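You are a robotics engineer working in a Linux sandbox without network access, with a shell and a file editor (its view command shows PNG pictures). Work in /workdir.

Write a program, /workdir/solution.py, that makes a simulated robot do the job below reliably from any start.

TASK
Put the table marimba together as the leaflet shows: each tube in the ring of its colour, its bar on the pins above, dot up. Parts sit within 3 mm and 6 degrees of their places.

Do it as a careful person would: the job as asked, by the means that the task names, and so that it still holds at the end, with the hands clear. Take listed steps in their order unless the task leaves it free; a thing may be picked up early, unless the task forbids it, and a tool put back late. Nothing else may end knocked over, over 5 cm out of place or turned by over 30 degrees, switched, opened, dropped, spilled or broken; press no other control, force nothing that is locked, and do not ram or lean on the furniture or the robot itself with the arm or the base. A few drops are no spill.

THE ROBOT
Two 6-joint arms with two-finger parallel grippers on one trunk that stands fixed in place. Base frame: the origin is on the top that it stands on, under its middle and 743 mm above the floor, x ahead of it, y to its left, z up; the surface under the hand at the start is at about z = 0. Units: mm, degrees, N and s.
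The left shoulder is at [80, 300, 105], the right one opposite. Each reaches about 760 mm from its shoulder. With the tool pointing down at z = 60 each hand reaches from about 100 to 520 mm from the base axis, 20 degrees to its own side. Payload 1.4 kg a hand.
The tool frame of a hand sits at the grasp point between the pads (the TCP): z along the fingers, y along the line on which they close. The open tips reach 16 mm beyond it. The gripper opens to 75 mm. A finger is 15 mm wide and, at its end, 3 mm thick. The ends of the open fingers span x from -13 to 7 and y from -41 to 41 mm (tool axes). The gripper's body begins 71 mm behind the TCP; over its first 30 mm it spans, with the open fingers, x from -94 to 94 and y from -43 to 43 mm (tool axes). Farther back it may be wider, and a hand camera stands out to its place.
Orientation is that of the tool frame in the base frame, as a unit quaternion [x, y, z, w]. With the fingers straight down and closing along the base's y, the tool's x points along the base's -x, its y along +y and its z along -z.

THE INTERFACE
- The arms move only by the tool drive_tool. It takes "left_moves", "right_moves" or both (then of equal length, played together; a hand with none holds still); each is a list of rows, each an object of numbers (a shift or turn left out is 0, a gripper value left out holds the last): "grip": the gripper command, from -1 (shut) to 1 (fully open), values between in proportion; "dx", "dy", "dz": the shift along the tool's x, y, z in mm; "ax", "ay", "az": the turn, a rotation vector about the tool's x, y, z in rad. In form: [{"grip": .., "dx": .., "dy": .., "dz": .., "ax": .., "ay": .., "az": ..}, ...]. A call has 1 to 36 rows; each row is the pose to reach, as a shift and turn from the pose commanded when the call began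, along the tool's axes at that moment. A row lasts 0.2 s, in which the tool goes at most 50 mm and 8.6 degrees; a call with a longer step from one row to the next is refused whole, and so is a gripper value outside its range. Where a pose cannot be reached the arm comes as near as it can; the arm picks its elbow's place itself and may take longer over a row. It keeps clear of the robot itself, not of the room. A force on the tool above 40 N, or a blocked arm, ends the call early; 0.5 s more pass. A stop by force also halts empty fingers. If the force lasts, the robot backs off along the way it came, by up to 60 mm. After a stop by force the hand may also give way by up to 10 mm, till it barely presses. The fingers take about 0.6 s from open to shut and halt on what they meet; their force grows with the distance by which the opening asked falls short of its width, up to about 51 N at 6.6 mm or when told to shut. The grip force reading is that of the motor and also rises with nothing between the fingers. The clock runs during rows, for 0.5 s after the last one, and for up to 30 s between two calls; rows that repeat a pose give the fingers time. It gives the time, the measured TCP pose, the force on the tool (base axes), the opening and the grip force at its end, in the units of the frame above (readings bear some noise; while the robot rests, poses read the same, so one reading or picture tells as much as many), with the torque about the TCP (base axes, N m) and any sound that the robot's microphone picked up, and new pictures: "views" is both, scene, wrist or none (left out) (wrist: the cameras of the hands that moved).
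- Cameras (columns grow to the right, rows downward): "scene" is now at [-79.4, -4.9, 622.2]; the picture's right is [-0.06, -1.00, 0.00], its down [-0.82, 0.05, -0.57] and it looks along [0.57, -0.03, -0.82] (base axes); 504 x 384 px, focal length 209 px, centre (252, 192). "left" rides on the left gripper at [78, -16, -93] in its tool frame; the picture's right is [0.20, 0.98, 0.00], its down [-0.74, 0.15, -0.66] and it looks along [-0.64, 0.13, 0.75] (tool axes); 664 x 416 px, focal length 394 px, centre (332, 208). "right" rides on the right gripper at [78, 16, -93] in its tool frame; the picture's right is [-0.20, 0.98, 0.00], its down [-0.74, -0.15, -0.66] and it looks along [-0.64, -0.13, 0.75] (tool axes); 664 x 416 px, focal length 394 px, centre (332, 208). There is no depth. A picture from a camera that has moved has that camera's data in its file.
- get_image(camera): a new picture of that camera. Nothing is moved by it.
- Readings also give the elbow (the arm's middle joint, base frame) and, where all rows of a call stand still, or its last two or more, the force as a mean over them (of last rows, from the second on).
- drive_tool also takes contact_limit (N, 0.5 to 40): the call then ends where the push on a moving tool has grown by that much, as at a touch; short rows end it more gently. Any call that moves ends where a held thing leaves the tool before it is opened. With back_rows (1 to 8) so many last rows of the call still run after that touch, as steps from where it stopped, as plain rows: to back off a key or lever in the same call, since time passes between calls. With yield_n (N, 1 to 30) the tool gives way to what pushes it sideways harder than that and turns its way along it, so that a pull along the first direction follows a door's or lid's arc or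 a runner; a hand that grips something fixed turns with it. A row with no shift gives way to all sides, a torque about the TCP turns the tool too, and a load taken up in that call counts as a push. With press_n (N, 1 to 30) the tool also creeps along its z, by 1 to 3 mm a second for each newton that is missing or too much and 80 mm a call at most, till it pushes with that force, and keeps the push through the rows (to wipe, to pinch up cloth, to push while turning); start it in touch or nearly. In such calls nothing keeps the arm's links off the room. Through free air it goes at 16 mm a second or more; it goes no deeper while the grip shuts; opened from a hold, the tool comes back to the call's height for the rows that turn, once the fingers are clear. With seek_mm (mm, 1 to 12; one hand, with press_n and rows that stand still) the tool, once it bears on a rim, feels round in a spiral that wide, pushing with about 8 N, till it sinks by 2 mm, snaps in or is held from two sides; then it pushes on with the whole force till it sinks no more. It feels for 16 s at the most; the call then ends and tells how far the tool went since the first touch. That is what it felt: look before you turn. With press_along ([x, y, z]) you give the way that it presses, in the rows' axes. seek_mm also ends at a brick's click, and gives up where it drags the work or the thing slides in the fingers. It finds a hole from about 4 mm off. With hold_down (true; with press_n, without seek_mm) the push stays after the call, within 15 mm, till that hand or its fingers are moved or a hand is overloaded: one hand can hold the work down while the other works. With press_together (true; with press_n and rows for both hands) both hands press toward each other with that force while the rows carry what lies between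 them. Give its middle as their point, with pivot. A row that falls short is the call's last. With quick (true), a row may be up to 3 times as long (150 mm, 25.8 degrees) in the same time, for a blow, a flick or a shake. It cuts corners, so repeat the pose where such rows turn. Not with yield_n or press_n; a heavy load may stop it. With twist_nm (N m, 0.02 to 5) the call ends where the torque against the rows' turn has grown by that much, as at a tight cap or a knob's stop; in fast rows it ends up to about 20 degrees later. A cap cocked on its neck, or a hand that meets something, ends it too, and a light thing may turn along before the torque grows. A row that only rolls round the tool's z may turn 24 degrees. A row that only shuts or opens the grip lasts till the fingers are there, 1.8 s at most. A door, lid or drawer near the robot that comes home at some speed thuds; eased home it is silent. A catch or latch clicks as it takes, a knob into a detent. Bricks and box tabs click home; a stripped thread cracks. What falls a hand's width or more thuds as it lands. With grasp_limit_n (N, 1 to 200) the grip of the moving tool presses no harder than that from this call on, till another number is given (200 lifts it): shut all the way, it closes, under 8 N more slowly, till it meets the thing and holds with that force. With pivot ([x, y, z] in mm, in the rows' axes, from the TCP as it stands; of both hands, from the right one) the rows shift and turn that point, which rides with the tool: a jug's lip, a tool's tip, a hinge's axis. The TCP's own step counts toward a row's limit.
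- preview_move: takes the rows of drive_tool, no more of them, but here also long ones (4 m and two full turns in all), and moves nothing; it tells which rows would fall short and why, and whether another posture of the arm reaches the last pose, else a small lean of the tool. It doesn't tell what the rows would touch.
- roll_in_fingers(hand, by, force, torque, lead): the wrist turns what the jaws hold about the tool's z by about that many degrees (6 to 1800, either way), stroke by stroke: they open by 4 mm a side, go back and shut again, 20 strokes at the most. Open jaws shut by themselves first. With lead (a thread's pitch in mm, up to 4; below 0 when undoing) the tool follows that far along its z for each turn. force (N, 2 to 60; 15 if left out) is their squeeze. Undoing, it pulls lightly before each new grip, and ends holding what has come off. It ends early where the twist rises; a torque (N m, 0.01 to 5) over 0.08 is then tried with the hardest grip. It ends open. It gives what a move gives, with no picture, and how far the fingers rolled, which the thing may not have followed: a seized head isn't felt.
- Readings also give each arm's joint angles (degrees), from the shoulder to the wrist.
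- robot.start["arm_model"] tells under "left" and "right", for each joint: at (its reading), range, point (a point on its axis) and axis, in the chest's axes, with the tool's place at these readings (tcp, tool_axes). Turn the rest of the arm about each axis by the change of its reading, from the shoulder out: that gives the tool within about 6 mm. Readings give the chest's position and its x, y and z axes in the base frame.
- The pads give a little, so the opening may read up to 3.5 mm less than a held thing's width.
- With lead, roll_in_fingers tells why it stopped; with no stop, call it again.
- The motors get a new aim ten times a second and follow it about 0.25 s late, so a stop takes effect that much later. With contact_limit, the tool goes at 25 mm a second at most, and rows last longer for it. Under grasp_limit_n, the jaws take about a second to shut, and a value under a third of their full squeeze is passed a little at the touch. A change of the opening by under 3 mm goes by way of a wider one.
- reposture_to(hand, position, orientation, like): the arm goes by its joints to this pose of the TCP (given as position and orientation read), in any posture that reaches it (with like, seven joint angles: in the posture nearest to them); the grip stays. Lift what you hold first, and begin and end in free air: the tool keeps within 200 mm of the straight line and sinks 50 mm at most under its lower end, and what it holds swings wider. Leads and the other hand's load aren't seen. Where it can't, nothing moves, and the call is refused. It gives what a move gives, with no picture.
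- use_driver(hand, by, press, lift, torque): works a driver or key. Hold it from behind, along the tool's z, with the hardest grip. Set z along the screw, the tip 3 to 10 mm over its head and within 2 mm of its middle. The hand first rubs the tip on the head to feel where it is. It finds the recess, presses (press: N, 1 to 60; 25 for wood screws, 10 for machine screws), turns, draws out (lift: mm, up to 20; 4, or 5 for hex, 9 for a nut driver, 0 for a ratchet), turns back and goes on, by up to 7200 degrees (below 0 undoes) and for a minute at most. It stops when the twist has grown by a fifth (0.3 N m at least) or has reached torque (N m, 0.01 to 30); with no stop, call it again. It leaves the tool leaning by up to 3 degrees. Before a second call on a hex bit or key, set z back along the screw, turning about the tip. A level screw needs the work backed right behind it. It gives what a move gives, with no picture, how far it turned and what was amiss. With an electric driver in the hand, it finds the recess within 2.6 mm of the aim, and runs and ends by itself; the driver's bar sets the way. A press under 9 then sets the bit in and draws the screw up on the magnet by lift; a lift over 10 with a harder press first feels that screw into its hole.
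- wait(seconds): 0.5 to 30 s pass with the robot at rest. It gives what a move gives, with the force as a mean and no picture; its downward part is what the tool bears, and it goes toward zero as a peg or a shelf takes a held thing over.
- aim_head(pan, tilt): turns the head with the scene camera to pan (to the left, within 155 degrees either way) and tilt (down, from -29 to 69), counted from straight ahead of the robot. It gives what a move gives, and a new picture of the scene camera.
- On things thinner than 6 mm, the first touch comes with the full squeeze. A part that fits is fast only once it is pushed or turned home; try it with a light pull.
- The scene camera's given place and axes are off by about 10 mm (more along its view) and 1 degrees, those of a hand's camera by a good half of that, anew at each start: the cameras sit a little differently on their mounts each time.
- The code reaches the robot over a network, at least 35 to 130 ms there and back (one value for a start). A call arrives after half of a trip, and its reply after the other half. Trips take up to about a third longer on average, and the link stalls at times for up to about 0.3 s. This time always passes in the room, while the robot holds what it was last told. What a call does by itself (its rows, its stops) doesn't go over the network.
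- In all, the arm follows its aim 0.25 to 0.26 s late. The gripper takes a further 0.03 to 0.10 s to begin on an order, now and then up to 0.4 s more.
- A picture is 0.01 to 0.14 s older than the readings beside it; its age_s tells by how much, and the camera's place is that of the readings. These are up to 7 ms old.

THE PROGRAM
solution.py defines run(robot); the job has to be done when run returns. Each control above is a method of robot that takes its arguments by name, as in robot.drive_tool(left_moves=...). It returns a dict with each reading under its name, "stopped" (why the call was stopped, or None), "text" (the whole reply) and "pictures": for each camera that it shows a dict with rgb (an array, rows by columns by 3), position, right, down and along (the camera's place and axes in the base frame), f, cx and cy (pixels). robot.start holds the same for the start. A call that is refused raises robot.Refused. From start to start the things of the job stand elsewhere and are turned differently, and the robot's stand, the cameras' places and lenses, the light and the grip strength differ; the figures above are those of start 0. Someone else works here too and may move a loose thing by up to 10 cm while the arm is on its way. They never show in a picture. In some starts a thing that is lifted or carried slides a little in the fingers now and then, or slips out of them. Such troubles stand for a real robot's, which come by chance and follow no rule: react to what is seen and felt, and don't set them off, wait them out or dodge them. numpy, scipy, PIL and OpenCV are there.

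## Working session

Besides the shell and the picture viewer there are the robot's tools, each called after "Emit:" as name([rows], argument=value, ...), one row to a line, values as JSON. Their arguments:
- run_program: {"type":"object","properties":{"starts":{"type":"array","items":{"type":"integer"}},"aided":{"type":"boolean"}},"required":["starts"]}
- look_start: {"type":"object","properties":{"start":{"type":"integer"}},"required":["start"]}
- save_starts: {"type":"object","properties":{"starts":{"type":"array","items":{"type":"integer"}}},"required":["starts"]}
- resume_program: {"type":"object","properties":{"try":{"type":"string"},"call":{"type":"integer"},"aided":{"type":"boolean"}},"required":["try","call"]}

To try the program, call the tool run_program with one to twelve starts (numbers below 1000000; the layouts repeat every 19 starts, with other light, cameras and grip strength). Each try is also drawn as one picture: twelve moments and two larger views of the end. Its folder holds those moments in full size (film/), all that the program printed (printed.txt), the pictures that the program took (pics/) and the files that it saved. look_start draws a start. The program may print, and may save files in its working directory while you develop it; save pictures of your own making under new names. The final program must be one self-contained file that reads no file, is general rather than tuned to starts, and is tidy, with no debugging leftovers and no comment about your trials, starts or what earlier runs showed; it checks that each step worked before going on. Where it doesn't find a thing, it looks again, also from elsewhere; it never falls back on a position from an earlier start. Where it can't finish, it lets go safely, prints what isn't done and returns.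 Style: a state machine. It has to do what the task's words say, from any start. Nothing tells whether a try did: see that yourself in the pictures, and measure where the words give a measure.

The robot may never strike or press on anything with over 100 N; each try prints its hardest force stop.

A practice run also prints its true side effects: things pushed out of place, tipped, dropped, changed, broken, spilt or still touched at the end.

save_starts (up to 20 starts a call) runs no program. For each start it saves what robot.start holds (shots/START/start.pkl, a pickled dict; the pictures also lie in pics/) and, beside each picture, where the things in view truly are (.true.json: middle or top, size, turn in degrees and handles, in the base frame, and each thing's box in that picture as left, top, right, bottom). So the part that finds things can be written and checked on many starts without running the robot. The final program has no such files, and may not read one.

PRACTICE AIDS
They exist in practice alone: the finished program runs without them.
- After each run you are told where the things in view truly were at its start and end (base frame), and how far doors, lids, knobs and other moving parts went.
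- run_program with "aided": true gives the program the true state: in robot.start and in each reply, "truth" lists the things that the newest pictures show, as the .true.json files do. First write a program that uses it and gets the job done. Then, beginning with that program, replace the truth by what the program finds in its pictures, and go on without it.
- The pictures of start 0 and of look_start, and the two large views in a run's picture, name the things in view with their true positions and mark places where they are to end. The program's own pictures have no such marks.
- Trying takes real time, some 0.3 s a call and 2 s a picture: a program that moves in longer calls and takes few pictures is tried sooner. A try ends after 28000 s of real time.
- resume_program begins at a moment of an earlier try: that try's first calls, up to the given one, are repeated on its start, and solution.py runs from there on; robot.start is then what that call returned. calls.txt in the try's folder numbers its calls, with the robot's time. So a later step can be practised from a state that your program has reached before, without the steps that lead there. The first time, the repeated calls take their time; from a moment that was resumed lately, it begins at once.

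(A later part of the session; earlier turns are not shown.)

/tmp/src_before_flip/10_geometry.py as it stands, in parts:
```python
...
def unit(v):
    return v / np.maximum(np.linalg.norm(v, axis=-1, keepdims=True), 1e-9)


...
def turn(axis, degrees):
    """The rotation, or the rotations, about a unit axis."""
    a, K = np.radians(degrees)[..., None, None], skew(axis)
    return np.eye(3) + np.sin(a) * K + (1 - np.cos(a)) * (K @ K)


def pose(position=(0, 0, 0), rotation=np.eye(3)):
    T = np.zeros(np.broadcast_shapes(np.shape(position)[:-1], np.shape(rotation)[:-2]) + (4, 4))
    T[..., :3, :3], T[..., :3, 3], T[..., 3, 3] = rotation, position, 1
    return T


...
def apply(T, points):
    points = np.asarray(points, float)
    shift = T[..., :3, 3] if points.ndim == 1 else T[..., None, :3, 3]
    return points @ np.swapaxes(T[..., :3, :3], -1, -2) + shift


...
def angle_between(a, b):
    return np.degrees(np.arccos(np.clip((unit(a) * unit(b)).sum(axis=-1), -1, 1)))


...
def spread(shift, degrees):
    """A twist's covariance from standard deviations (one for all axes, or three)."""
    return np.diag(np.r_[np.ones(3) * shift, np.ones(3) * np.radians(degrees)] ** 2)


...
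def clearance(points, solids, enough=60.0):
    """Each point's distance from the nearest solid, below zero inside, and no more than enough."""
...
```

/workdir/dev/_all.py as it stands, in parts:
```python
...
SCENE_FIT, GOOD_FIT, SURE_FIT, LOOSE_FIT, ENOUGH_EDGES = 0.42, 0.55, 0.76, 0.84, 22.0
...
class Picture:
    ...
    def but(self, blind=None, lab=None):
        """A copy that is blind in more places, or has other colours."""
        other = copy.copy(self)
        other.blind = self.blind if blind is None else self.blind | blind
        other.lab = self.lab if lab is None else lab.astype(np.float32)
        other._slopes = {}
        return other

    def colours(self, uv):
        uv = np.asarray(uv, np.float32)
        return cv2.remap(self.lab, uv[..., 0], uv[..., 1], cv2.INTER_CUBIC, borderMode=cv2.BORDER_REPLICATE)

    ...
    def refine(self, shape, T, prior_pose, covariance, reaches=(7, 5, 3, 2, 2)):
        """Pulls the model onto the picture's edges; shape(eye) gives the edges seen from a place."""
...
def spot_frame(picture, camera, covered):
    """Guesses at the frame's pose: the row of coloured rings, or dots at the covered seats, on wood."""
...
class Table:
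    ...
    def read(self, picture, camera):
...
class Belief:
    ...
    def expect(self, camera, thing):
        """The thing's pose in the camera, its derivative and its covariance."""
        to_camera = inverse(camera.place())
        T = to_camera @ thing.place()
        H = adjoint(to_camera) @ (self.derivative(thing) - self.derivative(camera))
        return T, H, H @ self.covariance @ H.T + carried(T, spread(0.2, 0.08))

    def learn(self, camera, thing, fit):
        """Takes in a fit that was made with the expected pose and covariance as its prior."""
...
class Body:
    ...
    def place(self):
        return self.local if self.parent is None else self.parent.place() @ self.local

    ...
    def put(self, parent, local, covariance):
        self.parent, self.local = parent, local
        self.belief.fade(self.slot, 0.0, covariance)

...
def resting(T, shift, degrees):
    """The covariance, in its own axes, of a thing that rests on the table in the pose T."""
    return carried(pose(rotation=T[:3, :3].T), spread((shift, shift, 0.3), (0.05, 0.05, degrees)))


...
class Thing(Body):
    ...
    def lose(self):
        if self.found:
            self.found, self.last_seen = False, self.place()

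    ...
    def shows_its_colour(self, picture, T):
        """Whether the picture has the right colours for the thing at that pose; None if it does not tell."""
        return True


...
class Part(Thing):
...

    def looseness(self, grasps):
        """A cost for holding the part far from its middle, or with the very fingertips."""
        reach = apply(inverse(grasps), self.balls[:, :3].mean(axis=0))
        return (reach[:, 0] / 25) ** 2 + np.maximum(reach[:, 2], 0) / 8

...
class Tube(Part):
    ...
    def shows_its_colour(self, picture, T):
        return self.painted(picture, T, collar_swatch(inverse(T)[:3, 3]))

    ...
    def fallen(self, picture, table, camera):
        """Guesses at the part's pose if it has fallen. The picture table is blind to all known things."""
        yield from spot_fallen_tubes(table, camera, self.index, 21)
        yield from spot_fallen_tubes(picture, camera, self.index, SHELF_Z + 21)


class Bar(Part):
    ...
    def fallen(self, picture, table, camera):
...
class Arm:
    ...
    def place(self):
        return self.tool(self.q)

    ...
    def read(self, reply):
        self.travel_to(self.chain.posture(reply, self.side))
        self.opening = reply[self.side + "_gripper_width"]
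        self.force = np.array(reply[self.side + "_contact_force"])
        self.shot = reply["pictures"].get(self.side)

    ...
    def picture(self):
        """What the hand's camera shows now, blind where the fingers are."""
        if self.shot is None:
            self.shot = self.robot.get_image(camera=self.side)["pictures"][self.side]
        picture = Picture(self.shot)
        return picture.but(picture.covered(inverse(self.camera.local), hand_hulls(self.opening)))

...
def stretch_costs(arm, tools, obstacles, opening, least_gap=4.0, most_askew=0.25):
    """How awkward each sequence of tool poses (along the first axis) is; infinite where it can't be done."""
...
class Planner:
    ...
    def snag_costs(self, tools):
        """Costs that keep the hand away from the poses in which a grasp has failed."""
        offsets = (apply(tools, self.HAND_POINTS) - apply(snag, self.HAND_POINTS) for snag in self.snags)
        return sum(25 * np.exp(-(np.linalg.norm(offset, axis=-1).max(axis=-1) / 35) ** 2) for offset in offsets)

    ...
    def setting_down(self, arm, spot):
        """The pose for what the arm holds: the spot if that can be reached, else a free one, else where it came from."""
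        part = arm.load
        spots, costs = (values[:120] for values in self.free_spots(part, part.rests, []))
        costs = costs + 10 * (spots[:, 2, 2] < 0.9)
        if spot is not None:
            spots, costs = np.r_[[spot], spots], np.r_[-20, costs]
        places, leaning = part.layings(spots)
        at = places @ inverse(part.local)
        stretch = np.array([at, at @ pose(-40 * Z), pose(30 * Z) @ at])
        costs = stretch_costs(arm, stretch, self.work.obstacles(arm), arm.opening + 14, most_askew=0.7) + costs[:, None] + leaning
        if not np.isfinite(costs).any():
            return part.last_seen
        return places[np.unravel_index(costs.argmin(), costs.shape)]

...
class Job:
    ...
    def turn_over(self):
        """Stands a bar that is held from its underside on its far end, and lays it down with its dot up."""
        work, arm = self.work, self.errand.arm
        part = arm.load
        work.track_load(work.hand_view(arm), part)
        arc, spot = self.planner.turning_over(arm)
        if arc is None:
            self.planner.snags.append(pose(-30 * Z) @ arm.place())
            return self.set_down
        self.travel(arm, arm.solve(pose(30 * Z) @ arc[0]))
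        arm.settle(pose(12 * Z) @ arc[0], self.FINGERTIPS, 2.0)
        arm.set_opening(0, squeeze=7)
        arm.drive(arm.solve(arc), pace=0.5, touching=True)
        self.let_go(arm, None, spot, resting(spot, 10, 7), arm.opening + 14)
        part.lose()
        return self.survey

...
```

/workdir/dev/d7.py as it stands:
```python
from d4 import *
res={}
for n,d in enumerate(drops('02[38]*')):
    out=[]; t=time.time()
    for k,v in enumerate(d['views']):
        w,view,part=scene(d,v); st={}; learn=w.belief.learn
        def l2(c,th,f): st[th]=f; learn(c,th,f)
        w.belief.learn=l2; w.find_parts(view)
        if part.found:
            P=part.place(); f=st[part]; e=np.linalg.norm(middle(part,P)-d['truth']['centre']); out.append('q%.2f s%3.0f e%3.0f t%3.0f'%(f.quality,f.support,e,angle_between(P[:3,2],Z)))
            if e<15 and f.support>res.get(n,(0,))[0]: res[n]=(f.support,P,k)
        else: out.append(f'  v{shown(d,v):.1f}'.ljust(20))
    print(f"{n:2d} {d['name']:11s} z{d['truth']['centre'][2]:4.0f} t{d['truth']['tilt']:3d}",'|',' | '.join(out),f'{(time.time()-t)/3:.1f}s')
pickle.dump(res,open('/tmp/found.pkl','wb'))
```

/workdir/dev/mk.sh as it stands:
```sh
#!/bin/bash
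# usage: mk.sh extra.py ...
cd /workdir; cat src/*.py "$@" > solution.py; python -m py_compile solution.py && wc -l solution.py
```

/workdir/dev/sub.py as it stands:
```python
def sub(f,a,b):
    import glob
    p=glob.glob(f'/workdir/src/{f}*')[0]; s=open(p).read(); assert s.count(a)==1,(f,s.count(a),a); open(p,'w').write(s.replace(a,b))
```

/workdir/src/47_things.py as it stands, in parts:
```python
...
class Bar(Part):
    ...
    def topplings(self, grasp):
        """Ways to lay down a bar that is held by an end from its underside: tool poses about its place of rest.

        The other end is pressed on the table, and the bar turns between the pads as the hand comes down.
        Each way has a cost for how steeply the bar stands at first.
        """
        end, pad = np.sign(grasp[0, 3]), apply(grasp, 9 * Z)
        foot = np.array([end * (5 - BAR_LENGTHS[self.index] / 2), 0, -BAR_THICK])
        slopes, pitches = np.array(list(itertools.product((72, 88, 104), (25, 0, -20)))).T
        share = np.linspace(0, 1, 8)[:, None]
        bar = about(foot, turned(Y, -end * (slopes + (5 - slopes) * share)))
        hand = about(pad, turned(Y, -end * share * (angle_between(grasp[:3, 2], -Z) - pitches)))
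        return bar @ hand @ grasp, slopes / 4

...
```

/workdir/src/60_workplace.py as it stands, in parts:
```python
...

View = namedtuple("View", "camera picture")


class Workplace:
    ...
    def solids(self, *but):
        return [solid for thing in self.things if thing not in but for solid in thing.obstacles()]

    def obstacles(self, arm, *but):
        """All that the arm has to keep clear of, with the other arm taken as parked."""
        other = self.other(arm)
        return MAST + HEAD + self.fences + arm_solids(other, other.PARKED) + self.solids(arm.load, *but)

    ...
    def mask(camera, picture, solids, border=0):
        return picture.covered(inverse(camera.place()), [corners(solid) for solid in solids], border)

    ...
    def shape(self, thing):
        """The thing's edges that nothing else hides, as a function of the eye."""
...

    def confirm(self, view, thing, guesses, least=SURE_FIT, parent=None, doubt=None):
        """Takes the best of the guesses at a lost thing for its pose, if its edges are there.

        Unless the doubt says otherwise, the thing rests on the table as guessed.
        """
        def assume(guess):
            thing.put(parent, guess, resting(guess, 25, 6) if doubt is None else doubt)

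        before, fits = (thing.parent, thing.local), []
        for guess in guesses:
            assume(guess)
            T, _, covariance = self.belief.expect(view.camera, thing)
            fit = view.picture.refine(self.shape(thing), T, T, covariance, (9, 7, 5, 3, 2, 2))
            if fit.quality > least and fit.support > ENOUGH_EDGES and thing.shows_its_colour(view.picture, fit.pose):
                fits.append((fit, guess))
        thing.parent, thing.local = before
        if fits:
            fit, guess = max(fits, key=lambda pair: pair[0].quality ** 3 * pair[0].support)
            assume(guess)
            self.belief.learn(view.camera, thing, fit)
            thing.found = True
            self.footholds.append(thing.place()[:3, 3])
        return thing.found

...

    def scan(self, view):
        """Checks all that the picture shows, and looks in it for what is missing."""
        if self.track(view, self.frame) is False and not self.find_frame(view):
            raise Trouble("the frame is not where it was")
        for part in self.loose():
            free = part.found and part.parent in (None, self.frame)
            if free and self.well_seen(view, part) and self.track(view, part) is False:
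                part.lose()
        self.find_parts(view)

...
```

Emit:
run_program(starts=[13,15], aided=true)

```text
start 13: the program ran to its end; ended at 1026 s after 305 calls; force stops 0; side effects: none; picture: runs/036_start13/film.png
truly, at the start (base frame, mm): marimba frame middle [247.0, 30.0, 81.0], turned -9.0 degrees; red-collared tube middle [365.0, 400.0, 53.0], turned 86.0 degrees; red-dotted bar middle [535.0, -109.0, 8.0], turned 115.0 degrees; orange-collared tube middle [425.0, -266.0, 47.0], turned -131.0 degrees; orange-dotted bar middle [330.0, 210.0, 8.0], turned -78.0 degrees; yellow-collared tube middle [220.0, 337.0, 40.0], turned -40.0 degrees; yellow-dotted bar middle [228.0, -559.0, 8.0], turned 59.0 degrees; green-collared tube middle [289.0, 336.0, 35.0], turned 23.0 degrees; green-dotted bar middle [239.0, -240.0, 8.0], turned -7.0 degrees; blue-dotted bar middle [240.0, 491.0, 8.0], turned -57.0 degrees; leaflet middle [602.0, 269.0, 133.0], turned -99.0 degrees; beeswax tin lid middle [660.0, -240.0, 27.0], turned -90.0 degrees; beeswax tin middle [660.0, -240.0, 15.0], turned -90.0 degrees; marimba mallet middle [640.0, -420.0, 11.0], turned -86.0 degrees
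truly, at the end (base frame, mm): marimba frame middle [247.0, 30.0, 81.0], turned -9.0 degrees; red-collared tube middle [365.0, 400.0, 53.0], turned 86.0 degrees; red-dotted bar middle [136.0, 48.0, 149.0], turned 171.0 degrees; orange-collared tube middle [425.0, -266.0, 47.0], turned -131.0 degrees; orange-dotted bar middle [192.0, 39.0, 149.0], turned 171.0 degrees; yellow-collared tube middle [220.0, 337.0, 40.0], turned -40.0 degrees; yellow-dotted bar middle [248.0, 31.0, 149.0], turned 171.0 degrees; green-collared tube middle [289.0, 336.0, 35.0], turned 23.0 degrees; green-dotted bar middle [215.0, -242.0, 8.0], turned 11.0 degrees; blue-collared tube middle [255.0, -428.0, 31.0], turned 36.0 degrees; blue-dotted bar middle [240.0, 491.0, 8.0], turned -57.0 degrees; leaflet middle [602.0, 269.0, 133.0], turned -99.0 degrees
[49 216s] turned red bar survey 180 [327.0, -304.0, 8.0] [ 320. -310.   15.]
[64 260s] fetch: the fingers do not get around the red bar
[87 335s] turned red bar survey 0 [140.0, -95.0, 8.0] [ 130. -100.   15.]
[140 489s] turned orange bar survey 180 [334.0, -222.0, 8.0] [ 330. -230.   15.]
[154 550s] fetch: the orange bar is not where it was
[180 631s] turned orange bar survey 180 [320.0, -195.0, 8.0] [ 420. -160.   15.]
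slid orange bar 7mm 0deg True
[201 720s] turned orange bar set_down 172 [316.0, -196.0, 23.0] [ 315. -196.   15.]
slid orange bar 2mm 9deg True
[226 802s] turned orange bar survey 0 [179.0, -113.0, 8.0] [ 170. -110.   15.]
[277 952s] turned yellow bar survey 0 [289.0, -131.0, 8.0] [ 310. -250.   15.]
slid yellow bar 3mm 8deg True

start 15: the program ran to its end; ended at 743 s after 240 calls; force stops 0; side effects: none; picture: runs/036_start15/film.png
truly, at the start (base frame, mm): marimba frame middle [260.0, -42.0, 81.0], turned -44.0 degrees; red-collared tube middle [173.0, 200.0, 53.0], turned -57.0 degrees; red-dotted bar middle [400.0, -547.0, 8.0], turned -55.0 degrees; orange-collared tube middle [163.0, -512.0, 47.0], turned -130.0 degrees; orange-dotted bar middle [442.0, 234.0, 8.0], turned -103.0 degrees; yellow-collared tube middle [252.0, 228.0, 40.0], turned 75.0 degrees; yellow-dotted bar middle [253.0, -343.0, 8.0], turned -89.0 degrees; green-collared tube middle [305.0, 400.0, 35.0], turned -22.0 degrees; green-dotted bar middle [493.0, -217.0, 8.0], turned 13.0 degrees; blue-dotted bar middle [324.0, 511.0, 8.0], turned -143.0 degrees; beeswax tin lid middle [660.0, -240.0, 27.0], turned -90.0 degrees; leaflet middle [682.0, 219.0, 133.0], turned -93.0 degrees; beeswax tin middle [660.0, -240.0, 15.0], turned -90.0 degrees; marimba mallet middle [640.0, -420.0, 11.0], turned -86.0 degrees
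truly, at the end (base frame, mm): marimba frame middle [260.0, -42.0, 81.0], turned -44.0 degrees; red-collared tube middle [173.0, 200.0, 53.0], turned -57.0 degrees; red-dotted bar middle [180.0, 37.0, 149.0], turned -44.0 degrees; orange-collared tube middle [163.0, -512.0, 47.0], turned -130.0 degrees; orange-dotted bar middle [220.0, -4.0, 149.0], turned -44.0 degrees; yellow-collared tube middle [252.0, 228.0, 40.0], turned 75.0 degrees; yellow-dotted bar middle [259.0, -42.0, 149.0], turned 136.0 degrees; green-dotted bar middle [493.0, -217.0, 8.0], turned 13.0 degrees; blue-collared tube middle [309.0, -433.0, 31.0], turned 18.0 degrees
[40 156s] turned red bar survey 0 [419.0, -230.0, 8.0] [ 400. -330.   15.]
[92 289s] turned orange bar survey 180 [421.0, 152.0, 8.0] [410. 150.  15.]
[99 316s] choose: no hand can take the orange bar to its place
[124 390s] turned orange bar survey 0 [378.0, 173.0, 8.0] [370. 190.  15.]
[169 520s] turned yellow bar survey 180 [236.0, -285.0, 8.0] [ 220. -280.   15.]
[176 546s] choose: no hand can take the yellow bar to its place
[202 634s] turned yellow bar survey 0 [408.0, 145.0, 8.0] [400. 150.  15.]
[209 660s] choose: no hand can take the yellow bar to its place
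```

```bash
cd /workdir; sed -i 's/itertools.product((72, 88, 104), (25, 0, -20))/itertools.product((72, 82, 92), (25, 0, -20))/' src/47_things.py; grep -v 'track frame' runs/036_start15/trace.txt | grep -B7 -A9 'no hand' | cut -c1-130;  grep -v 'track frame' runs/036_start13/trace.txt | grep -B9 -A6 'fetch: ' | cut -c1-130
```

```text
[94 294s] choose
[94 294s] search
     [97 304s] track yellow tube True q 1.00 s 96 err [-5.4  2.  -0.4]
     [97 304s] FOUND orange bar q 0.93 s 82 err [ -1.6   7.5 -11.4] yaw -0.4
[97 304s] choose
[97 304s] survey
[99 316s] choose
!! [99 316s] choose: no hand can take the orange bar to its place
[99 316s] recover
[99 316s] survey
[100 320s] choose
[100 320s] search
     [103 330s] FOUND orange bar q 1.00 s 93 err [-6.4  0.8 -0.9] yaw -0.3
[103 330s] choose
[103 330s] survey
[105 342s] choose
[105 342s] fetch orange bar left cost 58.7 pitch 144 seat
--
[169 520s] survey
[171 525s] choose
[171 525s] search
     [174 537s] FOUND yellow bar q 0.95 s 85 err [-13.4   1.1  -5.5] yaw -0.2
[174 537s] choose
[174 537s] survey
[176 546s] choose
!! [176 546s] choose: no hand can take the yellow bar to its place
[176 546s] recover
[176 546s] survey
[177 551s] choose
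[177 551s] search
     [180 563s] track blue tube True q 0.99 s 48 err [-9.8 -2.   0.1]
     [181 568s] FOUND yellow bar q 1.00 s 76 err [-10.2   0.4  -0.1] yaw 0.1
[181 568s] choose
[181 568s] survey
[183 578s] choose
--
[202 634s] survey
[204 639s] choose
[204 639s] search
     [207 650s] FOUND yellow bar q 0.90 s 93 err [-3.4 -0.1 -1.1] yaw -0.7
[207 650s] choose
[207 650s] survey
[209 660s] choose
!! [209 660s] choose: no hand can take the yellow bar to its place
[209 660s] recover
[209 660s] survey
[210 664s] choose
[210 664s] search
     [213 675s] FOUND yellow bar q 0.92 s 88 err [-5.6  4.  -1.1] yaw -0.7
[213 675s] choose
[213 675s] fetch yellow bar left cost 7.0 pitch 25 seat
     [215 688s] track yellow bar True q 0.99 s 112 err [-5.1  1.9 -3.7] yaw -0.8
     [216 691s] track yellow bar True q 0.95 s 138 err [-5.7  2.2 -2.6] yaw -0.8
     [54 233s] track blue tube True q 0.97 s 78 err [-5.5 -4.9  0.1]
     [54 233s] FOUND red bar q 0.99 s 86 err [-6.4 -2.9 -3. ] yaw 0.4
[54 233s] choose
[54 233s] survey
[56 241s] choose
[56 241s] fetch red bar right cost 64.3 pitch 156 seat
     [57 250s] track red bar True q 0.95 s 85 err [-7.1 -2.7 -2.7] yaw 0.3
     [58 252s] track red bar True q 0.98 s 68 err [-7.9 -3.1 -2.3] yaw 0.2
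     [60 254s] track red bar True q 0.93 s 77 err [-7.6 -2.5 -0.8] yaw 0.4
!! [64 260s] fetch: the fingers do not get around the red bar
[64 260s] recover
[66 263s] survey
[68 269s] choose
[68 269s] fetch red bar right cost 64.4 pitch 156 seat
     [69 278s] track red bar True q 0.99 s 80 err [-7.1 -2.9 -1.9] yaw 0.5
     [69 278s] track green bar True q 0.85 s 76 err [-6.6 -3.7 -0.4] yaw 0.1
--
[148 529s] choose
[148 529s] survey
[150 537s] choose
[150 537s] fetch orange bar right cost 55.2 pitch 135 seat
     [151 545s] track orange bar True q 0.83 s 78 err [-4.6 -0.8 12.9] yaw 0.8
     [151 545s] track green bar True q 0.94 s 88 err [-3.  -2.2 -0.4] yaw 0.2
     [151 545s] track orange tube True q 0.99 s 97 err [-1.5 -0.2  0.1]
     [152 548s] track orange bar True q 0.81 s 75 err [-5.1 -0.7 13.6] yaw 0.8
     [154 550s] track orange bar False  err [-5.1 -0.7 13.6] yaw 0.8
!! [154 550s] fetch: the orange bar is not where it was
[154 550s] recover
[154 550s] survey
[156 556s] choose
[156 556s] search
     [159 566s] track orange tube True q 1.00 s 71 err [-2.4 -0.2  0.1]
     [159 566s] FOUND orange bar q 1.00 s 92 err [-3.5 -0.4 -1.4] yaw 1.1
```

```bash
cd /workdir/dev; grep -n 'def unit' -A3 ../src/10_geometry.py; grep -n 'confirm' ../src/*.py *.py | grep -v _all; cat > ed.py <<'EOF'
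from sub import *
s=open('/workdir/src/60_workplace.py').read(); a=s.index('    def confirm('); b=s.index('    def scan(')
s=s[:a]+'''    def trials(self, view, thing, guesses, least=SURE_FIT, parent=None, doubt=None):
        """Fits a lost thing from each guess, and keeps the fits that show its edges and its colours.

        Unless a doubt is given, the thing rests on the table as guessed.
        """
        before, kept = (thing.parent, thing.local), []
        for guess in guesses:
            prior = parent, guess, resting(guess, 25, 6) if doubt is None else doubt
            thing.put(*prior)
            T, _, covariance = self.belief.expect(view.camera, thing)
            fit = view.picture.refine(self.shape(thing), T, T, covariance, (9, 7, 5, 3, 2, 2))
            if fit.quality > least and fit.support > ENOUGH_EDGES and thing.shows_its_colour(view.picture, fit.pose):
                kept.append(Trial(fit.quality ** 3 * fit.support * (1.15 if doubt is None else 1), fit, prior))
        thing.parent, thing.local = before
        return kept

    def confirm(self, view, thing, trials):
        """Takes the best of the trials for the thing's pose."""
        if trials:
            best = max(trials, key=lambda trial: trial.merit)
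            thing.put(*best.prior)
            self.belief.learn(view.camera, thing, best.fit)
            thing.found = True
            self.footholds.append(thing.place()[:3, 3])
        return thing.found

    def find_frame(self, view, least=GOOD_FIT):
        covered = [part.index for part in self.frame.seated if isinstance(part, Bar)]
        self.frame.lose()
        guesses = spot_frame(view.picture, view.camera.place(), covered)
        return self.confirm(view, self.frame, self.trials(view, self.frame, guesses, least))

    def find_parts(self, view):
        """Looks for the lost parts. One that was seen before may also be in its seat, or have fallen anywhere."""
        camera, table = view.camera.place(), view.picture.but(self.mask(*view, self.solids()))
        for spot, kind in ((spot_tubes, Tube), (spot_bars, Bar)):
            lost = [part for part in self.parts if isinstance(part, kind) and not part.found]
            spotted = list(spot(table, camera)) if lost else []
            for part in lost:
                guesses = [guess for index, guess in spotted if index == part.index]
                if part.last_seen is None:
                    self.confirm(view, part, self.trials(view, part, guesses))
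                elif not self.confirm(view, part, self.trials(view, part, [part.seat], SURE_FIT, self.frame, spread(4, 4))):
                    guesses += [guess for guess in part.fallen(view.picture, table, camera)
                                if guess[2, 3] < 90 or clearance(guess[:3, 3], self.frame.obstacles()) < 55]
                    askew = self.trials(view, part, guesses, LOOSE_FIT, doubt=spread(10, 12))
                    rests = [T for trial in askew for T in part.rests_like(camera @ trial.fit.pose, camera[:3, 3])]
                    self.confirm(view, part, askew + self.trials(view, part, rests, LOOSE_FIT))

'''+s[b:]
s=s.replace('''View = namedtuple("View", "camera picture")
''','''View = namedtuple("View", "camera picture")
Trial = namedtuple("Trial", "merit fit prior")
''')
open('/workdir/src/60_workplace.py','w').write(s)
sub('47','''    def looseness(self, grasps):
        """A cost for holding''','''    def rests_like(self, T, eye):
        """The poses of rest on the table that look much like T from the eye."""
        middle = self.balls[:, :3].mean(axis=0)
        for rest in self.rests:
            change = angle_between(rest[:3, 2], Z) - angle_between(T[:3, 2], Z)
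            if abs(change) < 20:
                ray = apply(T, middle) - eye
                point = eye + ray * (apply(rest, middle)[2] - eye[2]) / ray[2]
                yield pose(point, turn(unit(np.cross(Z, T[:3, 2])), change) @ T[:3, :3]) @ pose(-middle)

    def looseness(self, grasps):
        """A cost for holding''')
EOF
python ed.py; python d7.py > /tmp/d7b.txt; paste -d'\n' /tmp/d7.txt /tmp/d7b.txt | cut -c1-100
```

```text
35:def unit(v):
36-    return v / np.maximum(np.linalg.norm(v, axis=-1, keepdims=True), 1e-9)
37-
38-
../src/60_workplace.py:126:    def confirm(self, view, thing, guesses, least=SURE_FIT, parent=None, doubt=None):
../src/60_workplace.py:153:        return self.confirm(view, self.frame, spot_frame(view.picture, view.camera.place(), covered), least)
../src/60_workplace.py:164:                    self.confirm(view, part, guesses)
../src/60_workplace.py:165:                elif not self.confirm(view, part, [part.seat], parent=self.frame, doubt=spread(4, 4)):
../src/60_workplace.py:168:                    self.confirm(view, part, guesses, LOOSE_FIT, doubt=spread(10, 12))
log.py:36:    w=job.work; tr=w.track; cf=w.confirm
log.py:50:    def confirm(view,th,*a,**k):
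log.py:59:    w.track=track; w.confirm=confirm; w.track_load=track_load
 0 red tube    z 140 t 90 |   v0.6               |   v0.5               |   v0.0               1.3s
 0 red tube    z 140 t 90 |   v0.6               |   v0.5               |   v0.0               1.2s
 1 orange tube z  32 t109 | q0.87 s 42 e  6 t111 | q0.94 s 26 e  1 t102 | q0.84 s 23 e  7 t 64 2.2s
 1 orange tube z  32 t109 | q0.87 s 42 e  6 t111 | q0.94 s 26 e  1 t102 | q0.84 s 23 e  7 t 64 1.4s
 2 yellow tube z  17 t 87 |   v1.0               |   v1.0               |   v1.0               2.2s
 2 yellow tube z  17 t 87 |   v1.0               |   v1.0               |   v1.0               1.2s
 3 green tube  z  17 t 87 | q1.00 s 23 e  5 t 87 |   v1.0               | q1.00 s 30 e  4 t 84 2.4s
 3 green tube  z  17 t 87 | q1.00 s 23 e  2 t 87 |   v1.0               | q1.00 s 30 e  2 t 87 2.6s
 4 blue tube   z  17 t 86 |   v0.0               | q0.89 s 26 e  1 t 86 | q0.97 s 39 e  2 t 83 0.7s
 4 blue tube   z  17 t 86 |   v0.0               | q0.89 s 26 e  1 t 86 | q0.97 s 39 e  2 t 83 0.8s
 5 red bar     z 163 t  9 |   v0.0               | q0.90 s102 e  4 t  9 | q0.97 s 45 e 31 t 10 2.0s
 5 red bar     z 163 t  9 |   v0.0               | q0.90 s102 e  4 t  9 | q0.97 s 45 e 31 t 10 1.9s
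 6 red tube    z-723 t 88 |   v0.8               |   v0.0               |   v0.0               0.5s
 6 red tube    z-723 t 88 |   v0.8               |   v0.0               |   v0.0               0.3s
 7 green tube  z  17 t 87 | q0.93 s 47 e  8 t 88 | q0.92 s 36 e  9 t 86 | q0.98 s 38 e  7 t 85 1.4s
 7 green tube  z  17 t 87 | q0.93 s 47 e  8 t 88 | q0.90 s 35 e  9 t 87 | q0.98 s 38 e  7 t 87 1.0s
 8 red bar     z   8 t  0 | q1.00 s 76 e  5 t  9 | q0.99 s 72 e  5 t  1 | q1.00 s 57 e  7 t  2 2.8s
 8 red bar     z   8 t  0 | q1.00 s 76 e  5 t  9 | q0.99 s 72 e  5 t  0 | q1.00 s 58 e  5 t  0 2.0s
 9 red tube    z 149 t 79 |   v0.0               | q1.00 s 50 e  9 t 78 | q0.97 s116 e 11 t 79 1.2s
 9 red tube    z 149 t 79 |   v0.0               | q1.00 s 50 e  9 t 78 | q0.97 s116 e 11 t 79 0.8s
10 orange tube z 141 t 88 |   v0.6               | q0.90 s 94 e 10 t 88 | q0.97 s 64 e 13 t 89 2.4s
10 orange tube z 141 t 88 |   v0.6               | q0.90 s 94 e 10 t 88 | q0.97 s 64 e 13 t 89 1.7s
11 yellow tube z  17 t 87 | q1.00 s 36 e 12 t 89 | q0.99 s 48 e 11 t 86 | q1.00 s 44 e  8 t 87 2.6s
11 yellow tube z  17 t 87 | q0.97 s 35 e  9 t 87 | q0.99 s 48 e 10 t 87 | q1.00 s 44 e  8 t 87 2.3s
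12 green tube  z  17 t 87 | q0.96 s 27 e 11 t 87 | q0.96 s 37 e  8 t 80 | q0.96 s 42 e 10 t 81 2.2s
12 green tube  z  17 t 87 | q0.97 s 27 e 11 t 87 | q0.97 s 37 e  9 t 87 | q0.97 s 40 e  9 t 87 1.6s
13 blue tube   z 143 t 54 | q0.89 s 27 e  9 t 56 | q0.90 s 81 e  9 t 55 | q0.96 s 37 e  8 t 55 3.6s
13 blue tube   z 143 t 54 | q0.89 s 27 e  9 t 56 | q0.90 s 81 e  9 t 55 | q0.96 s 37 e  8 t 55 1.8s
14 red bar     z 149 t  0 |   v0.8               | q0.88 s106 e  8 t  0 | q0.98 s 64 e  9 t  3 3.8s
14 red bar     z 149 t  0 |   v0.8               | q0.88 s106 e  8 t  0 | q0.98 s 64 e  9 t  3 2.5s
15 orange bar  z 166 t 10 |   v0.1               |   v1.0               | q0.93 s 49 e 13 t 11 10.4s
15 orange bar  z 166 t 10 |   v0.1               |   v1.0               | q0.93 s 49 e 13 t 11 10.4s
16 yellow bar  z   8 t  0 | q0.99 s 79 e  5 t  1 | q1.00 s 74 e  4 t  1 | q1.00 s 60 e  8 t  6 2.5s
16 yellow bar  z   8 t  0 | q0.99 s 79 e  5 t  1 | q1.00 s 72 e  4 t  0 | q1.00 s 60 e  5 t  0 2.8s
17 green bar   z   8 t  0 | q1.00 s 71 e  6 t  1 | q0.96 s 72 e 10 t 37 | q1.00 s 92 e  7 t  1 3.0s
17 green bar   z   8 t  0 | q1.00 s 71 e  6 t  0 | q0.96 s 72 e 10 t 37 | q1.00 s 91 e  7 t  0 2.9s
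18 blue bar    z  26 t 16 | q0.99 s 67 e 11 t 14 | q1.00 s 63 e  9 t 15 | q1.00 s 73 e 10 t 25 3.4s
18 blue bar    z  26 t 16 | q0.99 s 67 e 11 t 14 | q1.00 s 63 e  9 t 15 | q1.00 s 73 e 10 t 25 3.8s
19 red tube    z  17 t 88 |   v0.0               | q0.98 s 54 e  4 t 85 | q0.98 s 37 e  4 t 90 1.0s
19 red tube    z  17 t 88 |   v0.0               | q0.98 s 52 e  3 t 88 | q0.98 s 38 e  4 t 88 1.2s
20 orange tube z  17 t 88 | q0.98 s 47 e  3 t 88 | q0.99 s 52 e  4 t 88 | q0.87 s 69 e  1 t 88 1.0s
20 orange tube z  17 t 88 | q0.99 s 47 e  2 t 88 | q0.99 s 51 e  2 t 88 | q0.87 s 69 e  1 t 88 1.2s
21 yellow tube z  17 t 87 | q0.99 s 42 e  4 t 85 | q1.00 s 35 e  3 t 88 | q0.99 s 42 e  5 t 86 1.4s
21 yellow tube z  17 t 87 | q0.99 s 42 e  3 t 87 | q0.99 s 35 e  2 t 87 | q0.99 s 40 e  3 t 87 1.5s
22 green tube  z 148 t 73 |   v0.9               | q0.96 s 79 e  3 t 74 | q0.98 s 42 e  4 t 71 1.3s
22 green tube  z 148 t 73 |   v0.9               | q0.96 s 79 e  3 t 74 | q0.98 s 42 e  4 t 71 1.2s
23 red bar     z   8 t180 | q0.96 s 66 e  5 t178 |   v0.6               |   v0.8               1.3s
23 red bar     z   8 t180 | q0.94 s 64 e  5 t180 |   v0.6               |   v0.8               1.8s
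24 orange bar  z   8 t  0 | q1.00 s 77 e  5 t  3 | q1.00 s 95 e  5 t  2 | q1.00 s 50 e  7 t  0 7.7s
24 orange bar  z   8 t  0 | q1.00 s 77 e  5 t  3 | q1.00 s 95 e  4 t  0 | q1.00 s 49 e  6 t  0 16.6s
25 yellow bar  z  17 t 41 |   v0.0               | q0.97 s 78 e  3 t 42 | q0.99 s 76 e  2 t 41 2.4s
25 yellow bar  z  17 t 41 |   v0.0               | q0.97 s 78 e  3 t 42 | q0.99 s 76 e  2 t 41 3.5s
26 green bar   z   8 t  0 | q0.87 s 59 e 11 t  6 | q1.00 s109 e  2 t  2 | q1.00 s100 e  3 t  1 1.6s
26 green bar   z   8 t  0 | q0.87 s 59 e 11 t  6 | q0.98 s108 e  1 t  0 | q1.00 s100 e  3 t  0 2.9s
27 blue bar    z 156 t 27 |   v1.0               | q0.95 s 56 e  3 t 25 |   v1.0               2.2s
27 blue bar    z 156 t 27 |   v1.0               | q0.95 s 56 e  3 t 25 |   v1.0               2.8s
28 orange tube z  17 t 88 | q0.97 s 45 e  6 t 93 |   v0.6               | q0.88 s 63 e  5 t 88 1.3s
28 orange tube z  17 t 88 | q0.97 s 45 e  6 t 93 |   v0.6               | q0.88 s 63 e  5 t 88 2.0s
29 yellow tube z 145 t 65 | q0.95 s 36 e  6 t 65 | q0.92 s 36 e  4 t 66 | q0.96 s 52 e  6 t 65 1.6s
29 yellow tube z 145 t 65 | q0.95 s 36 e  6 t 65 | q0.92 s 36 e  4 t 66 | q0.96 s 52 e  6 t 65 1.7s
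30 green tube  z  35 t  0 | q0.99 s 64 e  4 t  0 | q0.98 s 51 e  5 t  0 |   v1.0               0.8s
30 green tube  z  35 t  0 | q0.99 s 64 e  3 t  0 | q0.97 s 51 e  5 t  0 |   v1.0               1.0s
31 blue tube   z  17 t 86 | q1.00 s 28 e  7 t 89 | q0.98 s 66 e 10 t 86 |   v0.6               0.8s
31 blue tube   z  17 t 86 | q0.97 s 27 e  7 t 86 | q0.97 s 65 e  7 t 86 |   v0.6               1.3s
32 red bar     z  19 t 56 |   v0.0               | q1.00 s 76 e  7 t 56 | q1.00 s 87 e  7 t 56 1.7s
32 red bar     z  19 t 56 |   v0.0               | q1.00 s 76 e  7 t 56 | q1.00 s 87 e  7 t 56 1.7s
33 orange bar  z   8 t  0 | q0.98 s 84 e  7 t  5 | q1.00 s 87 e  8 t  5 | q0.99 s 81 e  8 t  1 6.0s
33 orange bar  z   8 t  0 | q0.98 s 84 e  7 t  5 | q1.00 s 87 e  8 t  5 | q0.98 s 80 e  7 t  0 6.0s
34 yellow bar  z   8 t  0 | q1.00 s 63 e  7 t  1 | q1.00 s 63 e  6 t  1 | q0.98 s 82 e  7 t  4 2.3s
34 yellow bar  z   8 t  0 | q1.00 s 63 e  6 t  0 | q1.00 s 63 e  5 t  0 | q0.98 s 82 e  7 t  4 2.4s
35 green bar   z  18 t 90 |   v0.8               |   v1.0               |   v1.0               2.1s
35 green bar   z  18 t 90 |   v0.8               |   v1.0               |   v1.0               1.7s
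36 blue bar    z  16 t  7 | q0.99 s 88 e  6 t 10 | q0.99 s 80 e  9 t  6 | q0.99 s 83 e  9 t  6 2.6s
36 blue bar    z  16 t  7 | q0.99 s 88 e  6 t 10 | q0.99 s 80 e  9 t  6 | q0.99 s 83 e  9 t  6 2.7s
37 orange tube z 150 t 64 |   v1.0               | q1.00 s 61 e  3 t 63 | q0.97 s 70 e  1 t 63 1.1s
37 orange tube z 150 t 64 |   v1.0               | q1.00 s 61 e  3 t 63 | q0.97 s 70 e  1 t 63 1.0s
38 yellow tube z  17 t 87 | q1.00 s 50 e  5 t 87 | q0.99 s 44 e  7 t 84 | q0.99 s 35 e  8 t 81 1.4s
38 yellow tube z  17 t 87 | q1.00 s 50 e  4 t 87 | q0.99 s 43 e  3 t 87 | q0.99 s 33 e  3 t 87 1.7s
39 green tube  z 140 t 90 |   v0.0               | q0.99 s 46 e  3 t 92 | q0.99 s 48 e  3 t 89 1.0s
39 green tube  z 140 t 90 |   v0.0               | q0.99 s 46 e  3 t 92 | q0.99 s 48 e  3 t 89 0.9s
40 blue tube   z  25 t 65 | q0.93 s 45 e  5 t 67 | q0.84 s 34 e  5 t 66 |   v1.0               0.9s
40 blue tube   z  25 t 65 | q0.93 s 45 e  5 t 67 | q0.84 s 34 e  5 t 66 |   v1.0               1.1s
41 red bar     z   8 t  0 | q1.00 s 75 e  3 t  1 | q1.00 s105 e  3 t  1 | q1.00 s 70 e  4 t  2 2.1s
41 red bar     z   8 t  0 | q0.99 s 75 e  2 t  0 | q1.00 s100 e  3 t  0 | q0.99 s 69 e  4 t  0 2.4s
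```

```bash
cd /workdir/dev; cat > ed.py <<'EOF'
from sub import *
sub('65','''        costs = stretch_costs(arm, stretch, self.work.obstacles(arm), arm.opening + 14, most_askew=0.7) + costs[:, None] + leaning
''','''        costs = costs[:, None] + leaning + self.snag_costs(at)
        costs = costs + stretch_costs(arm, stretch, self.work.obstacles(arm), arm.opening + 14, most_askew=0.7)
''')
sub('70','self.planner.snags.append(pose(-30 * Z) @ arm.place())','self.planner.snags.append(part.last_seen @ self.errand.grasp)')
EOF
python ed.py; cd ..; dev/mk.sh dev/log.py
```

```text
2485 solution.py
```

Emit:
run_program(starts=[17,12,36,8], aided=true)

```text
start 17: the program ran to its end; ended at 862 s after 294 calls; force stops 0; side effects: none; picture: runs/037_start17/film.png
truly, at the start (base frame, mm): marimba frame middle [391.0, 192.0, 81.0], turned -127.0 degrees; red-collared tube middle [728.0, 461.0, 53.0], turned 108.0 degrees; red-dotted bar middle [117.0, 120.0, 8.0], turned 55.0 degrees; orange-collared tube middle [121.0, -121.0, 47.0], turned -32.0 degrees; orange-dotted bar middle [528.0, 370.0, 8.0], turned -129.0 degrees; yellow-collared tube middle [534.0, 508.0, 40.0], turned -49.0 degrees; yellow-dotted bar middle [315.0, -115.0, 8.0], turned 179.0 degrees; green-collared tube middle [342.0, 411.0, 35.0], turned 74.0 degrees; green-dotted bar middle [233.0, 322.0, 8.0], turned -40.0 degrees; blue-collared tube middle [-91.0, -60.0, 31.0], turned 111.0 degrees; blue-dotted bar middle [428.0, 563.0, 8.0], turned 2.0 degrees; beeswax tin lid middle [438.0, -212.0, 27.0], turned -135.0 degrees; beeswax tin middle [438.0, -212.0, 15.0], turned -135.0 degrees; marimba mallet middle [297.0, -326.0, 11.0], turned -131.0 degrees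; marimba mallet middle [262.0, -361.0, 11.0], turned -140.0 degrees
truly, at the end (base frame, mm): marimba frame middle [391.0, 192.0, 81.0], turned -127.0 degrees; red-collared tube middle [459.0, 282.0, 85.0], turned 69.0 degrees; red-dotted bar middle [460.0, 281.0, 149.0], turned 52.0 degrees; orange-collared tube middle [424.0, 237.0, 91.0], turned 5.0 degrees; orange-dotted bar middle [425.0, 237.0, 149.0], turned -128.0 degrees; yellow-collared tube middle [391.0, 192.0, 99.0], turned -124.0 degrees; yellow-dotted bar middle [391.0, 193.0, 149.0], turned -127.0 degrees; green-collared tube middle [358.0, 148.0, 103.0], turned 19.0 degrees; green-dotted bar middle [357.0, 148.0, 149.0], turned -128.0 degrees; blue-collared tube middle [323.0, 103.0, 107.0], turned 96.0 degrees; blue-dotted bar middle [323.0, 103.0, 149.0], turned -127.0 degrees; marimba mallet middle [262.0, -361.0, 11.0], turned -140.0 degrees; marimba mallet middle [297.0, -326.0, 11.0], turned -131.0 degrees; beeswax tin lid middle [438.0, -212.0, 27.0], turned -135.0 degrees; beeswax tin middle [438.0, -212.0, 15.0], turned -135.0 degrees
[63 321s] seat: the frame is not where it was
slid blue tube 5mm 0deg True
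slid red bar 2mm 5deg True
[294 862s] The marimba is put together.

start 12: the program ran to its end; ended at 671 s after 264 calls; force stops 0; side effects: none; picture: runs/037_start12/film.png
truly, at the start (base frame, mm): marimba frame middle [290.0, 153.0, 81.0], turned -1.0 degrees; red-collared tube middle [357.0, 622.0, 53.0], turned 51.0 degrees; red-dotted bar middle [414.0, -325.0, 8.0], turned 63.0 degrees; orange-collared tube middle [210.0, -115.0, 47.0], turned 16.0 degrees; orange-dotted bar middle [356.0, 342.0, 8.0], turned -32.0 degrees; yellow-dotted bar middle [555.0, 4.0, 8.0], turned -160.0 degrees; green-collared tube middle [162.0, 308.0, 35.0], turned -55.0 degrees; green-dotted bar middle [400.0, -53.0, 8.0], turned -94.0 degrees; blue-collared tube middle [369.0, -153.0, 31.0], turned 13.0 degrees; blue-dotted bar middle [303.0, 716.0, 8.0], turned -113.0 degrees; marimba mallet middle [640.0, -270.0, 11.0], turned -95.0 degrees; marimba mallet middle [640.0, -220.0, 11.0], turned -86.0 degrees; leaflet middle [620.0, 567.0, 133.0], turned -87.0 degrees; beeswax tin lid middle [660.0, -40.0, 27.0], turned -90.0 degrees; beeswax tin middle [660.0, -40.0, 15.0], turned -90.0 degrees
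truly, at the end (base frame, mm): marimba frame middle [290.0, 153.0, 81.0], turned -1.0 degrees; red-dotted bar middle [179.0, 156.0, 149.0], turned 179.0 degrees; orange-collared tube middle [233.0, 154.0, 91.0], turned 24.0 degrees; orange-dotted bar middle [234.0, 155.0, 149.0], turned 179.0 degrees; yellow-collared tube middle [289.0, 153.0, 99.0], turned -114.0 degrees; yellow-dotted bar middle [290.0, 153.0, 149.0], turned 179.0 degrees; green-collared tube middle [346.0, 152.0, 103.0], turned -16.0 degrees; green-dotted bar middle [346.0, 153.0, 149.0], turned 179.0 degrees; blue-collared tube middle [402.0, 150.0, 107.0], turned 13.0 degrees; blue-dotted bar middle [402.0, 151.0, 149.0], turned 179.0 degrees; leaflet middle [620.0, 567.0, 133.0], turned -87.0 degrees
[264 671s] The marimba is put together.

start 36: the program ran to its end; ended at 836 s after 306 calls; force stops 0; side effects: none; picture: runs/037_start36/film.png
truly, at the start (base frame, mm): marimba frame middle [391.0, 192.0, 81.0], turned -127.0 degrees; red-collared tube middle [728.0, 461.0, 53.0], turned 108.0 degrees; red-dotted bar middle [117.0, 120.0, 8.0], turned 55.0 degrees; orange-collared tube middle [121.0, -121.0, 47.0], turned -32.0 degrees; orange-dotted bar middle [528.0, 370.0, 8.0], turned -129.0 degrees; yellow-collared tube middle [534.0, 508.0, 40.0], turned -49.0 degrees; yellow-dotted bar middle [315.0, -115.0, 8.0], turned 179.0 degrees; green-collared tube middle [342.0, 411.0, 35.0], turned 74.0 degrees; green-dotted bar middle [233.0, 322.0, 8.0], turned -40.0 degrees; blue-collared tube middle [-91.0, -60.0, 31.0], turned 111.0 degrees; blue-dotted bar middle [428.0, 563.0, 8.0], turned 2.0 degrees; beeswax tin lid middle [438.0, -212.0, 27.0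], turned -135.0 degrees; beeswax tin middle [438.0, -212.0, 15.0], turned -135.0 degrees; marimba mallet middle [297.0, -326.0, 11.0], turned -131.0 degrees; marimba mallet middle [262.0, -361.0, 11.0], turned -140.0 degrees
truly, at the end (base frame, mm): marimba frame middle [391.0, 192.0, 81.0], turned -127.0 degrees; red-collared tube middle [459.0, 281.0, 85.0], turned -158.0 degrees; red-dotted bar middle [460.0, 281.0, 149.0], turned 52.0 degrees; orange-collared tube middle [426.0, 236.0, 91.0], turned 4.0 degrees; orange-dotted bar middle [425.0, 237.0, 149.0], turned -127.0 degrees; yellow-dotted bar middle [391.0, 192.0, 149.0], turned -127.0 degrees; green-collared tube middle [356.0, 148.0, 103.0], turned 20.0 degrees; green-dotted bar middle [357.0, 148.0, 149.0], turned -127.0 degrees; blue-collared tube middle [323.0, 103.0, 107.0], turned 121.0 degrees; blue-dotted bar middle [323.0, 104.0, 149.0], turned -127.0 degrees; marimba mallet middle [262.0, -361.0, 11.0], turned -140.0 degrees; marimba mallet middle [297.0, -326.0, 11.0], turned -131.0 degrees; beeswax tin lid middle [438.0, -212.0, 27.0], turned -135.0 degrees; beeswax tin middle [438.0, -212.0, 15.0], turned -135.0 degrees
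[43 157s] seat: the red tube is stuck
[52 180s] set_down: the red tube is not where it was
slid yellow tube 5mm 1deg True
slid red bar 2mm 6deg True
[306 836s] The marimba is put together.

start 8: the program ran to its end; ended at 887 s after 304 calls; force stops 0; side effects: none; picture: runs/037_start8/film.png
truly, at the start (base frame, mm): marimba frame middle [531.0, 205.0, 81.0], turned 3.0 degrees; red-collared tube middle [346.0, 352.0, 53.0], turned 92.0 degrees; red-dotted bar middle [137.0, -13.0, 8.0], turned 168.0 degrees; orange-collared tube middle [325.0, 94.0, 47.0], turned 2.0 degrees; orange-dotted bar middle [375.0, 503.0, 8.0], turned 172.0 degrees; yellow-collared tube middle [140.0, 391.0, 40.0], turned -146.0 degrees; yellow-dotted bar middle [232.0, -160.0, 8.0], turned 165.0 degrees; green-collared tube middle [484.0, 539.0, 35.0], turned 178.0 degrees; green-dotted bar middle [192.0, 230.0, 8.0], turned -30.0 degrees; blue-collared tube middle [390.0, 33.0, 31.0], turned -160.0 degrees; blue-dotted bar middle [268.0, 611.0, 8.0], turned 21.0 degrees; marimba mallet middle [640.0, -270.0, 11.0], turned -95.0 degrees; marimba mallet middle [640.0, -220.0, 11.0], turned -86.0 degrees; beeswax tin lid middle [660.0, -40.0, 27.0], turned -90.0 degrees; beeswax tin middle [660.0, -40.0, 15.0], turned -90.0 degrees
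truly, at the end (base frame, mm): marimba frame middle [338.0, 169.0, 81.0], turned 13.0 degrees; red-collared tube middle [229.0, 144.0, 85.0], turned 41.0 degrees; red-dotted bar middle [229.0, 145.0, 149.0], turned -167.0 degrees; orange-collared tube middle [283.0, 156.0, 91.0], turned -149.0 degrees; orange-dotted bar middle [283.0, 158.0, 149.0], turned 13.0 degrees; yellow-collared tube middle [337.0, 170.0, 99.0], turned -170.0 degrees; yellow-dotted bar middle [337.0, 170.0, 149.0], turned -167.0 degrees; green-collared tube middle [392.0, 182.0, 103.0], turned 104.0 degrees; green-dotted bar middle [393.0, 181.0, 149.0], turned -167.0 degrees; blue-collared tube middle [448.0, 194.0, 107.0], turned 172.0 degrees; blue-dotted bar middle [448.0, 194.0, 149.0], turned -167.0 degrees
[160 542s] fetch: the green tube is not where it was
[304 886s] The marimba is put together.
```

```bash
cd /workdir; grep -B14 -A22 'is stuck' runs/037_start36/trace.txt | cut -c1-130; grep -B8 -A8 'not where it was' runs/037_start17/trace.txt | cut -c1-130;  grep -B8 -A8 'not where it was' runs/037_start8/trace.txt | cut -c1-130; grep -c . runs/037_start8/printed.txt; cat dev/calls.py
```

```text
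[21 108s] fetch red tube left cost 62.0 pitch 66 seat
     [22 115s] track frame None  err [ 0.4  2.3 -0.1] yaw -0.4
     [22 115s] track red tube True q 1.00 s 82 err [1.9 3.7 0. ]
     [23 118s] track red tube True q 0.97 s 77 err [2.  3.7 0. ]
     [25 120s] track red tube True q 0.80 s 74 err [1.7 3.8 0. ]
[29 128s] seat
     [30 133s] track red tube True q 0.92 s 53 err [0.1 3.3 0.2]
     [30 133s] track frame None  err [ 0.3  2.3 -0.1] yaw -0.4
     [31 137s] track red tube True q 0.85 s 49 err [0.3 1.9 1.1]
     [31 137s] track frame True q 0.60 s 89 err [ 0.3  2.3 -0.1] yaw -0.4
     [32 141s] track red tube True q 0.90 s 51 err [-0.   4.2  0.3]
     [32 141s] track frame None  err [ 0.3  2.3 -0.1] yaw -0.4
     [36 146s] track red tube True q 0.89 s 51 err [-0.   3.4 -0.3]
     [36 146s] track frame True q 0.74 s 59 err [ 0.2  2.4 -0.1] yaw -0.4
!! [43 157s] seat: the red tube is stuck
[43 157s] recover
[45 162s] set_down
     [46 162s] track red tube True q 0.93 s 53 err [0.4 0.5 0.6]
     [47 172s] track red tube True q 0.82 s 46 err [-2.6  2.2  2. ]
     [52 180s] track red tube False  err [ 0.  -5.   0.9]
!! [52 180s] set_down: the red tube is not where it was
[52 180s] recover
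[52 180s] survey
     [54 189s] track frame True q 0.76 s 123 err [ 0.2  2.4 -0.1] yaw -0.4
[54 189s] choose
[54 189s] search
     [57 200s] track frame None  err [ 0.2  2.4 -0.1] yaw -0.4
     [57 200s] track orange tube True q 1.00 s 77 err [-3.1 -0.2  0.1]
     [57 200s] FOUND red tube q 0.94 s 58 err [-3.4  0.7  0.8]
[57 200s] choose
[57 200s] survey
     [59 210s] track frame True q 0.77 s 126 err [ 0.   2.3 -0.1] yaw -0.4
[59 210s] choose
      cpu 18
[59 210s] fetch red tube right cost 25.0 pitch 83 spot [ 204. -141.]
     [60 233s] track frame True q 0.95 s 69 err [-0.1  2.4 -0.1] yaw -0.4
     [60 233s] track red tube True q 1.00 s 87 err [-1.9  2.   0.9]
     [50 296s] track red tube True q 1.00 s 89 err [3.6 5.5 0.1]
     [51 300s] track red tube True q 0.99 s 105 err [3.3 5.5 0.1]
     [53 302s] track red tube True q 0.92 s 107 err [2.6 6.5 0.1]
[59 313s] seat
     [60 317s] track red tube True q 0.81 s 30 err [ 4.7  4.9 -0.8]
     [60 317s] track frame True q 0.81 s 47 err [ 2.9  6.1 -0.1] yaw -0.4
     [63 321s] track red tube True q 0.75 s 24 err [ 5.   7.2 -1. ]
     [63 321s] track frame False  err [ 2.9  6.1 -0.1] yaw -0.4
!! [63 321s] seat: the frame is not where it was
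[63 321s] recover
[65 326s] set_down
     [66 326s] track red tube True q 0.78 s 29 err [ 4.6  7.3 -0.2]
     [67 336s] track red tube True q 0.96 s 22 err [3.2 3.  0.1]
     [72 344s] track red tube True q 0.92 s 99 err [3.  4.3 0. ]
[72 344s] choose
[72 344s] survey
     [75 358s] FOUND frame q 0.60 s 82 err [ 2.7  5.8 -0. ] yaw -0.4
     [158 533s] track frame True q 0.84 s 304 err [ 5.  -1.7 -0.3] yaw 0.0
     [158 533s] track yellow tube True q 0.98 s 91 err [ 4.9 -2.2  0.4]
!! [158 533s] The yellow tube is in place.
[158 533s] choose
[158 533s] fetch green tube left cost 5.8 pitch 20 seat
     [159 539s] track frame None  err [ 5.  -1.7 -0.3] yaw 0.0
     [159 539s] track green tube True q 1.00 s 81 err [ 5.  -2.5 -0. ]
     [160 542s] track green tube False  err [ 52.  -70.5  -0. ]
!! [160 542s] fetch: the green tube is not where it was
[160 542s] recover
[160 542s] survey
     [162 547s] track frame True q 0.80 s 120 err [ 4.9 -1.7 -0.3] yaw 0.0
[162 547s] choose
[162 547s] search
     [165 559s] track frame None  err [ 4.9 -1.7 -0.3] yaw 0.0
     [165 559s] track orange bar True q 0.96 s 95 err [ 5.1 -1.5 -0.8] yaw 0.1
     [165 559s] FOUND green tube q 1.00 s 60 err [ 6.  -1.7  0. ]
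2
from rp import *
R=Replay(sys.argv[1]); a,b=int(sys.argv[2]),int(sys.argv[3])
for i in range(a,b+1):
    n,kw,r=R.log[i-1]
    if isinstance(r,str) or "time" not in r: print(i,n,r if isinstance(r,str) else ""); continue
    s='left' if 'left_moves' in kw or kw.get('camera')=='left' else 'right'
    print(i,n,s,len(kw.get(s+'_moves',[])),f"t{r['time']:.1f}",np.array(r[s+'_position']),'F',np.array(r[s+'_contact_force']),'w',r[s+'_gripper_width'],'g',r[s+'_gripper_force'],r['stopped'] or '',[l for l in r['text'].split('\n') if 'sound' in l.lower() or 'thud' in l.lower()] or '')
```

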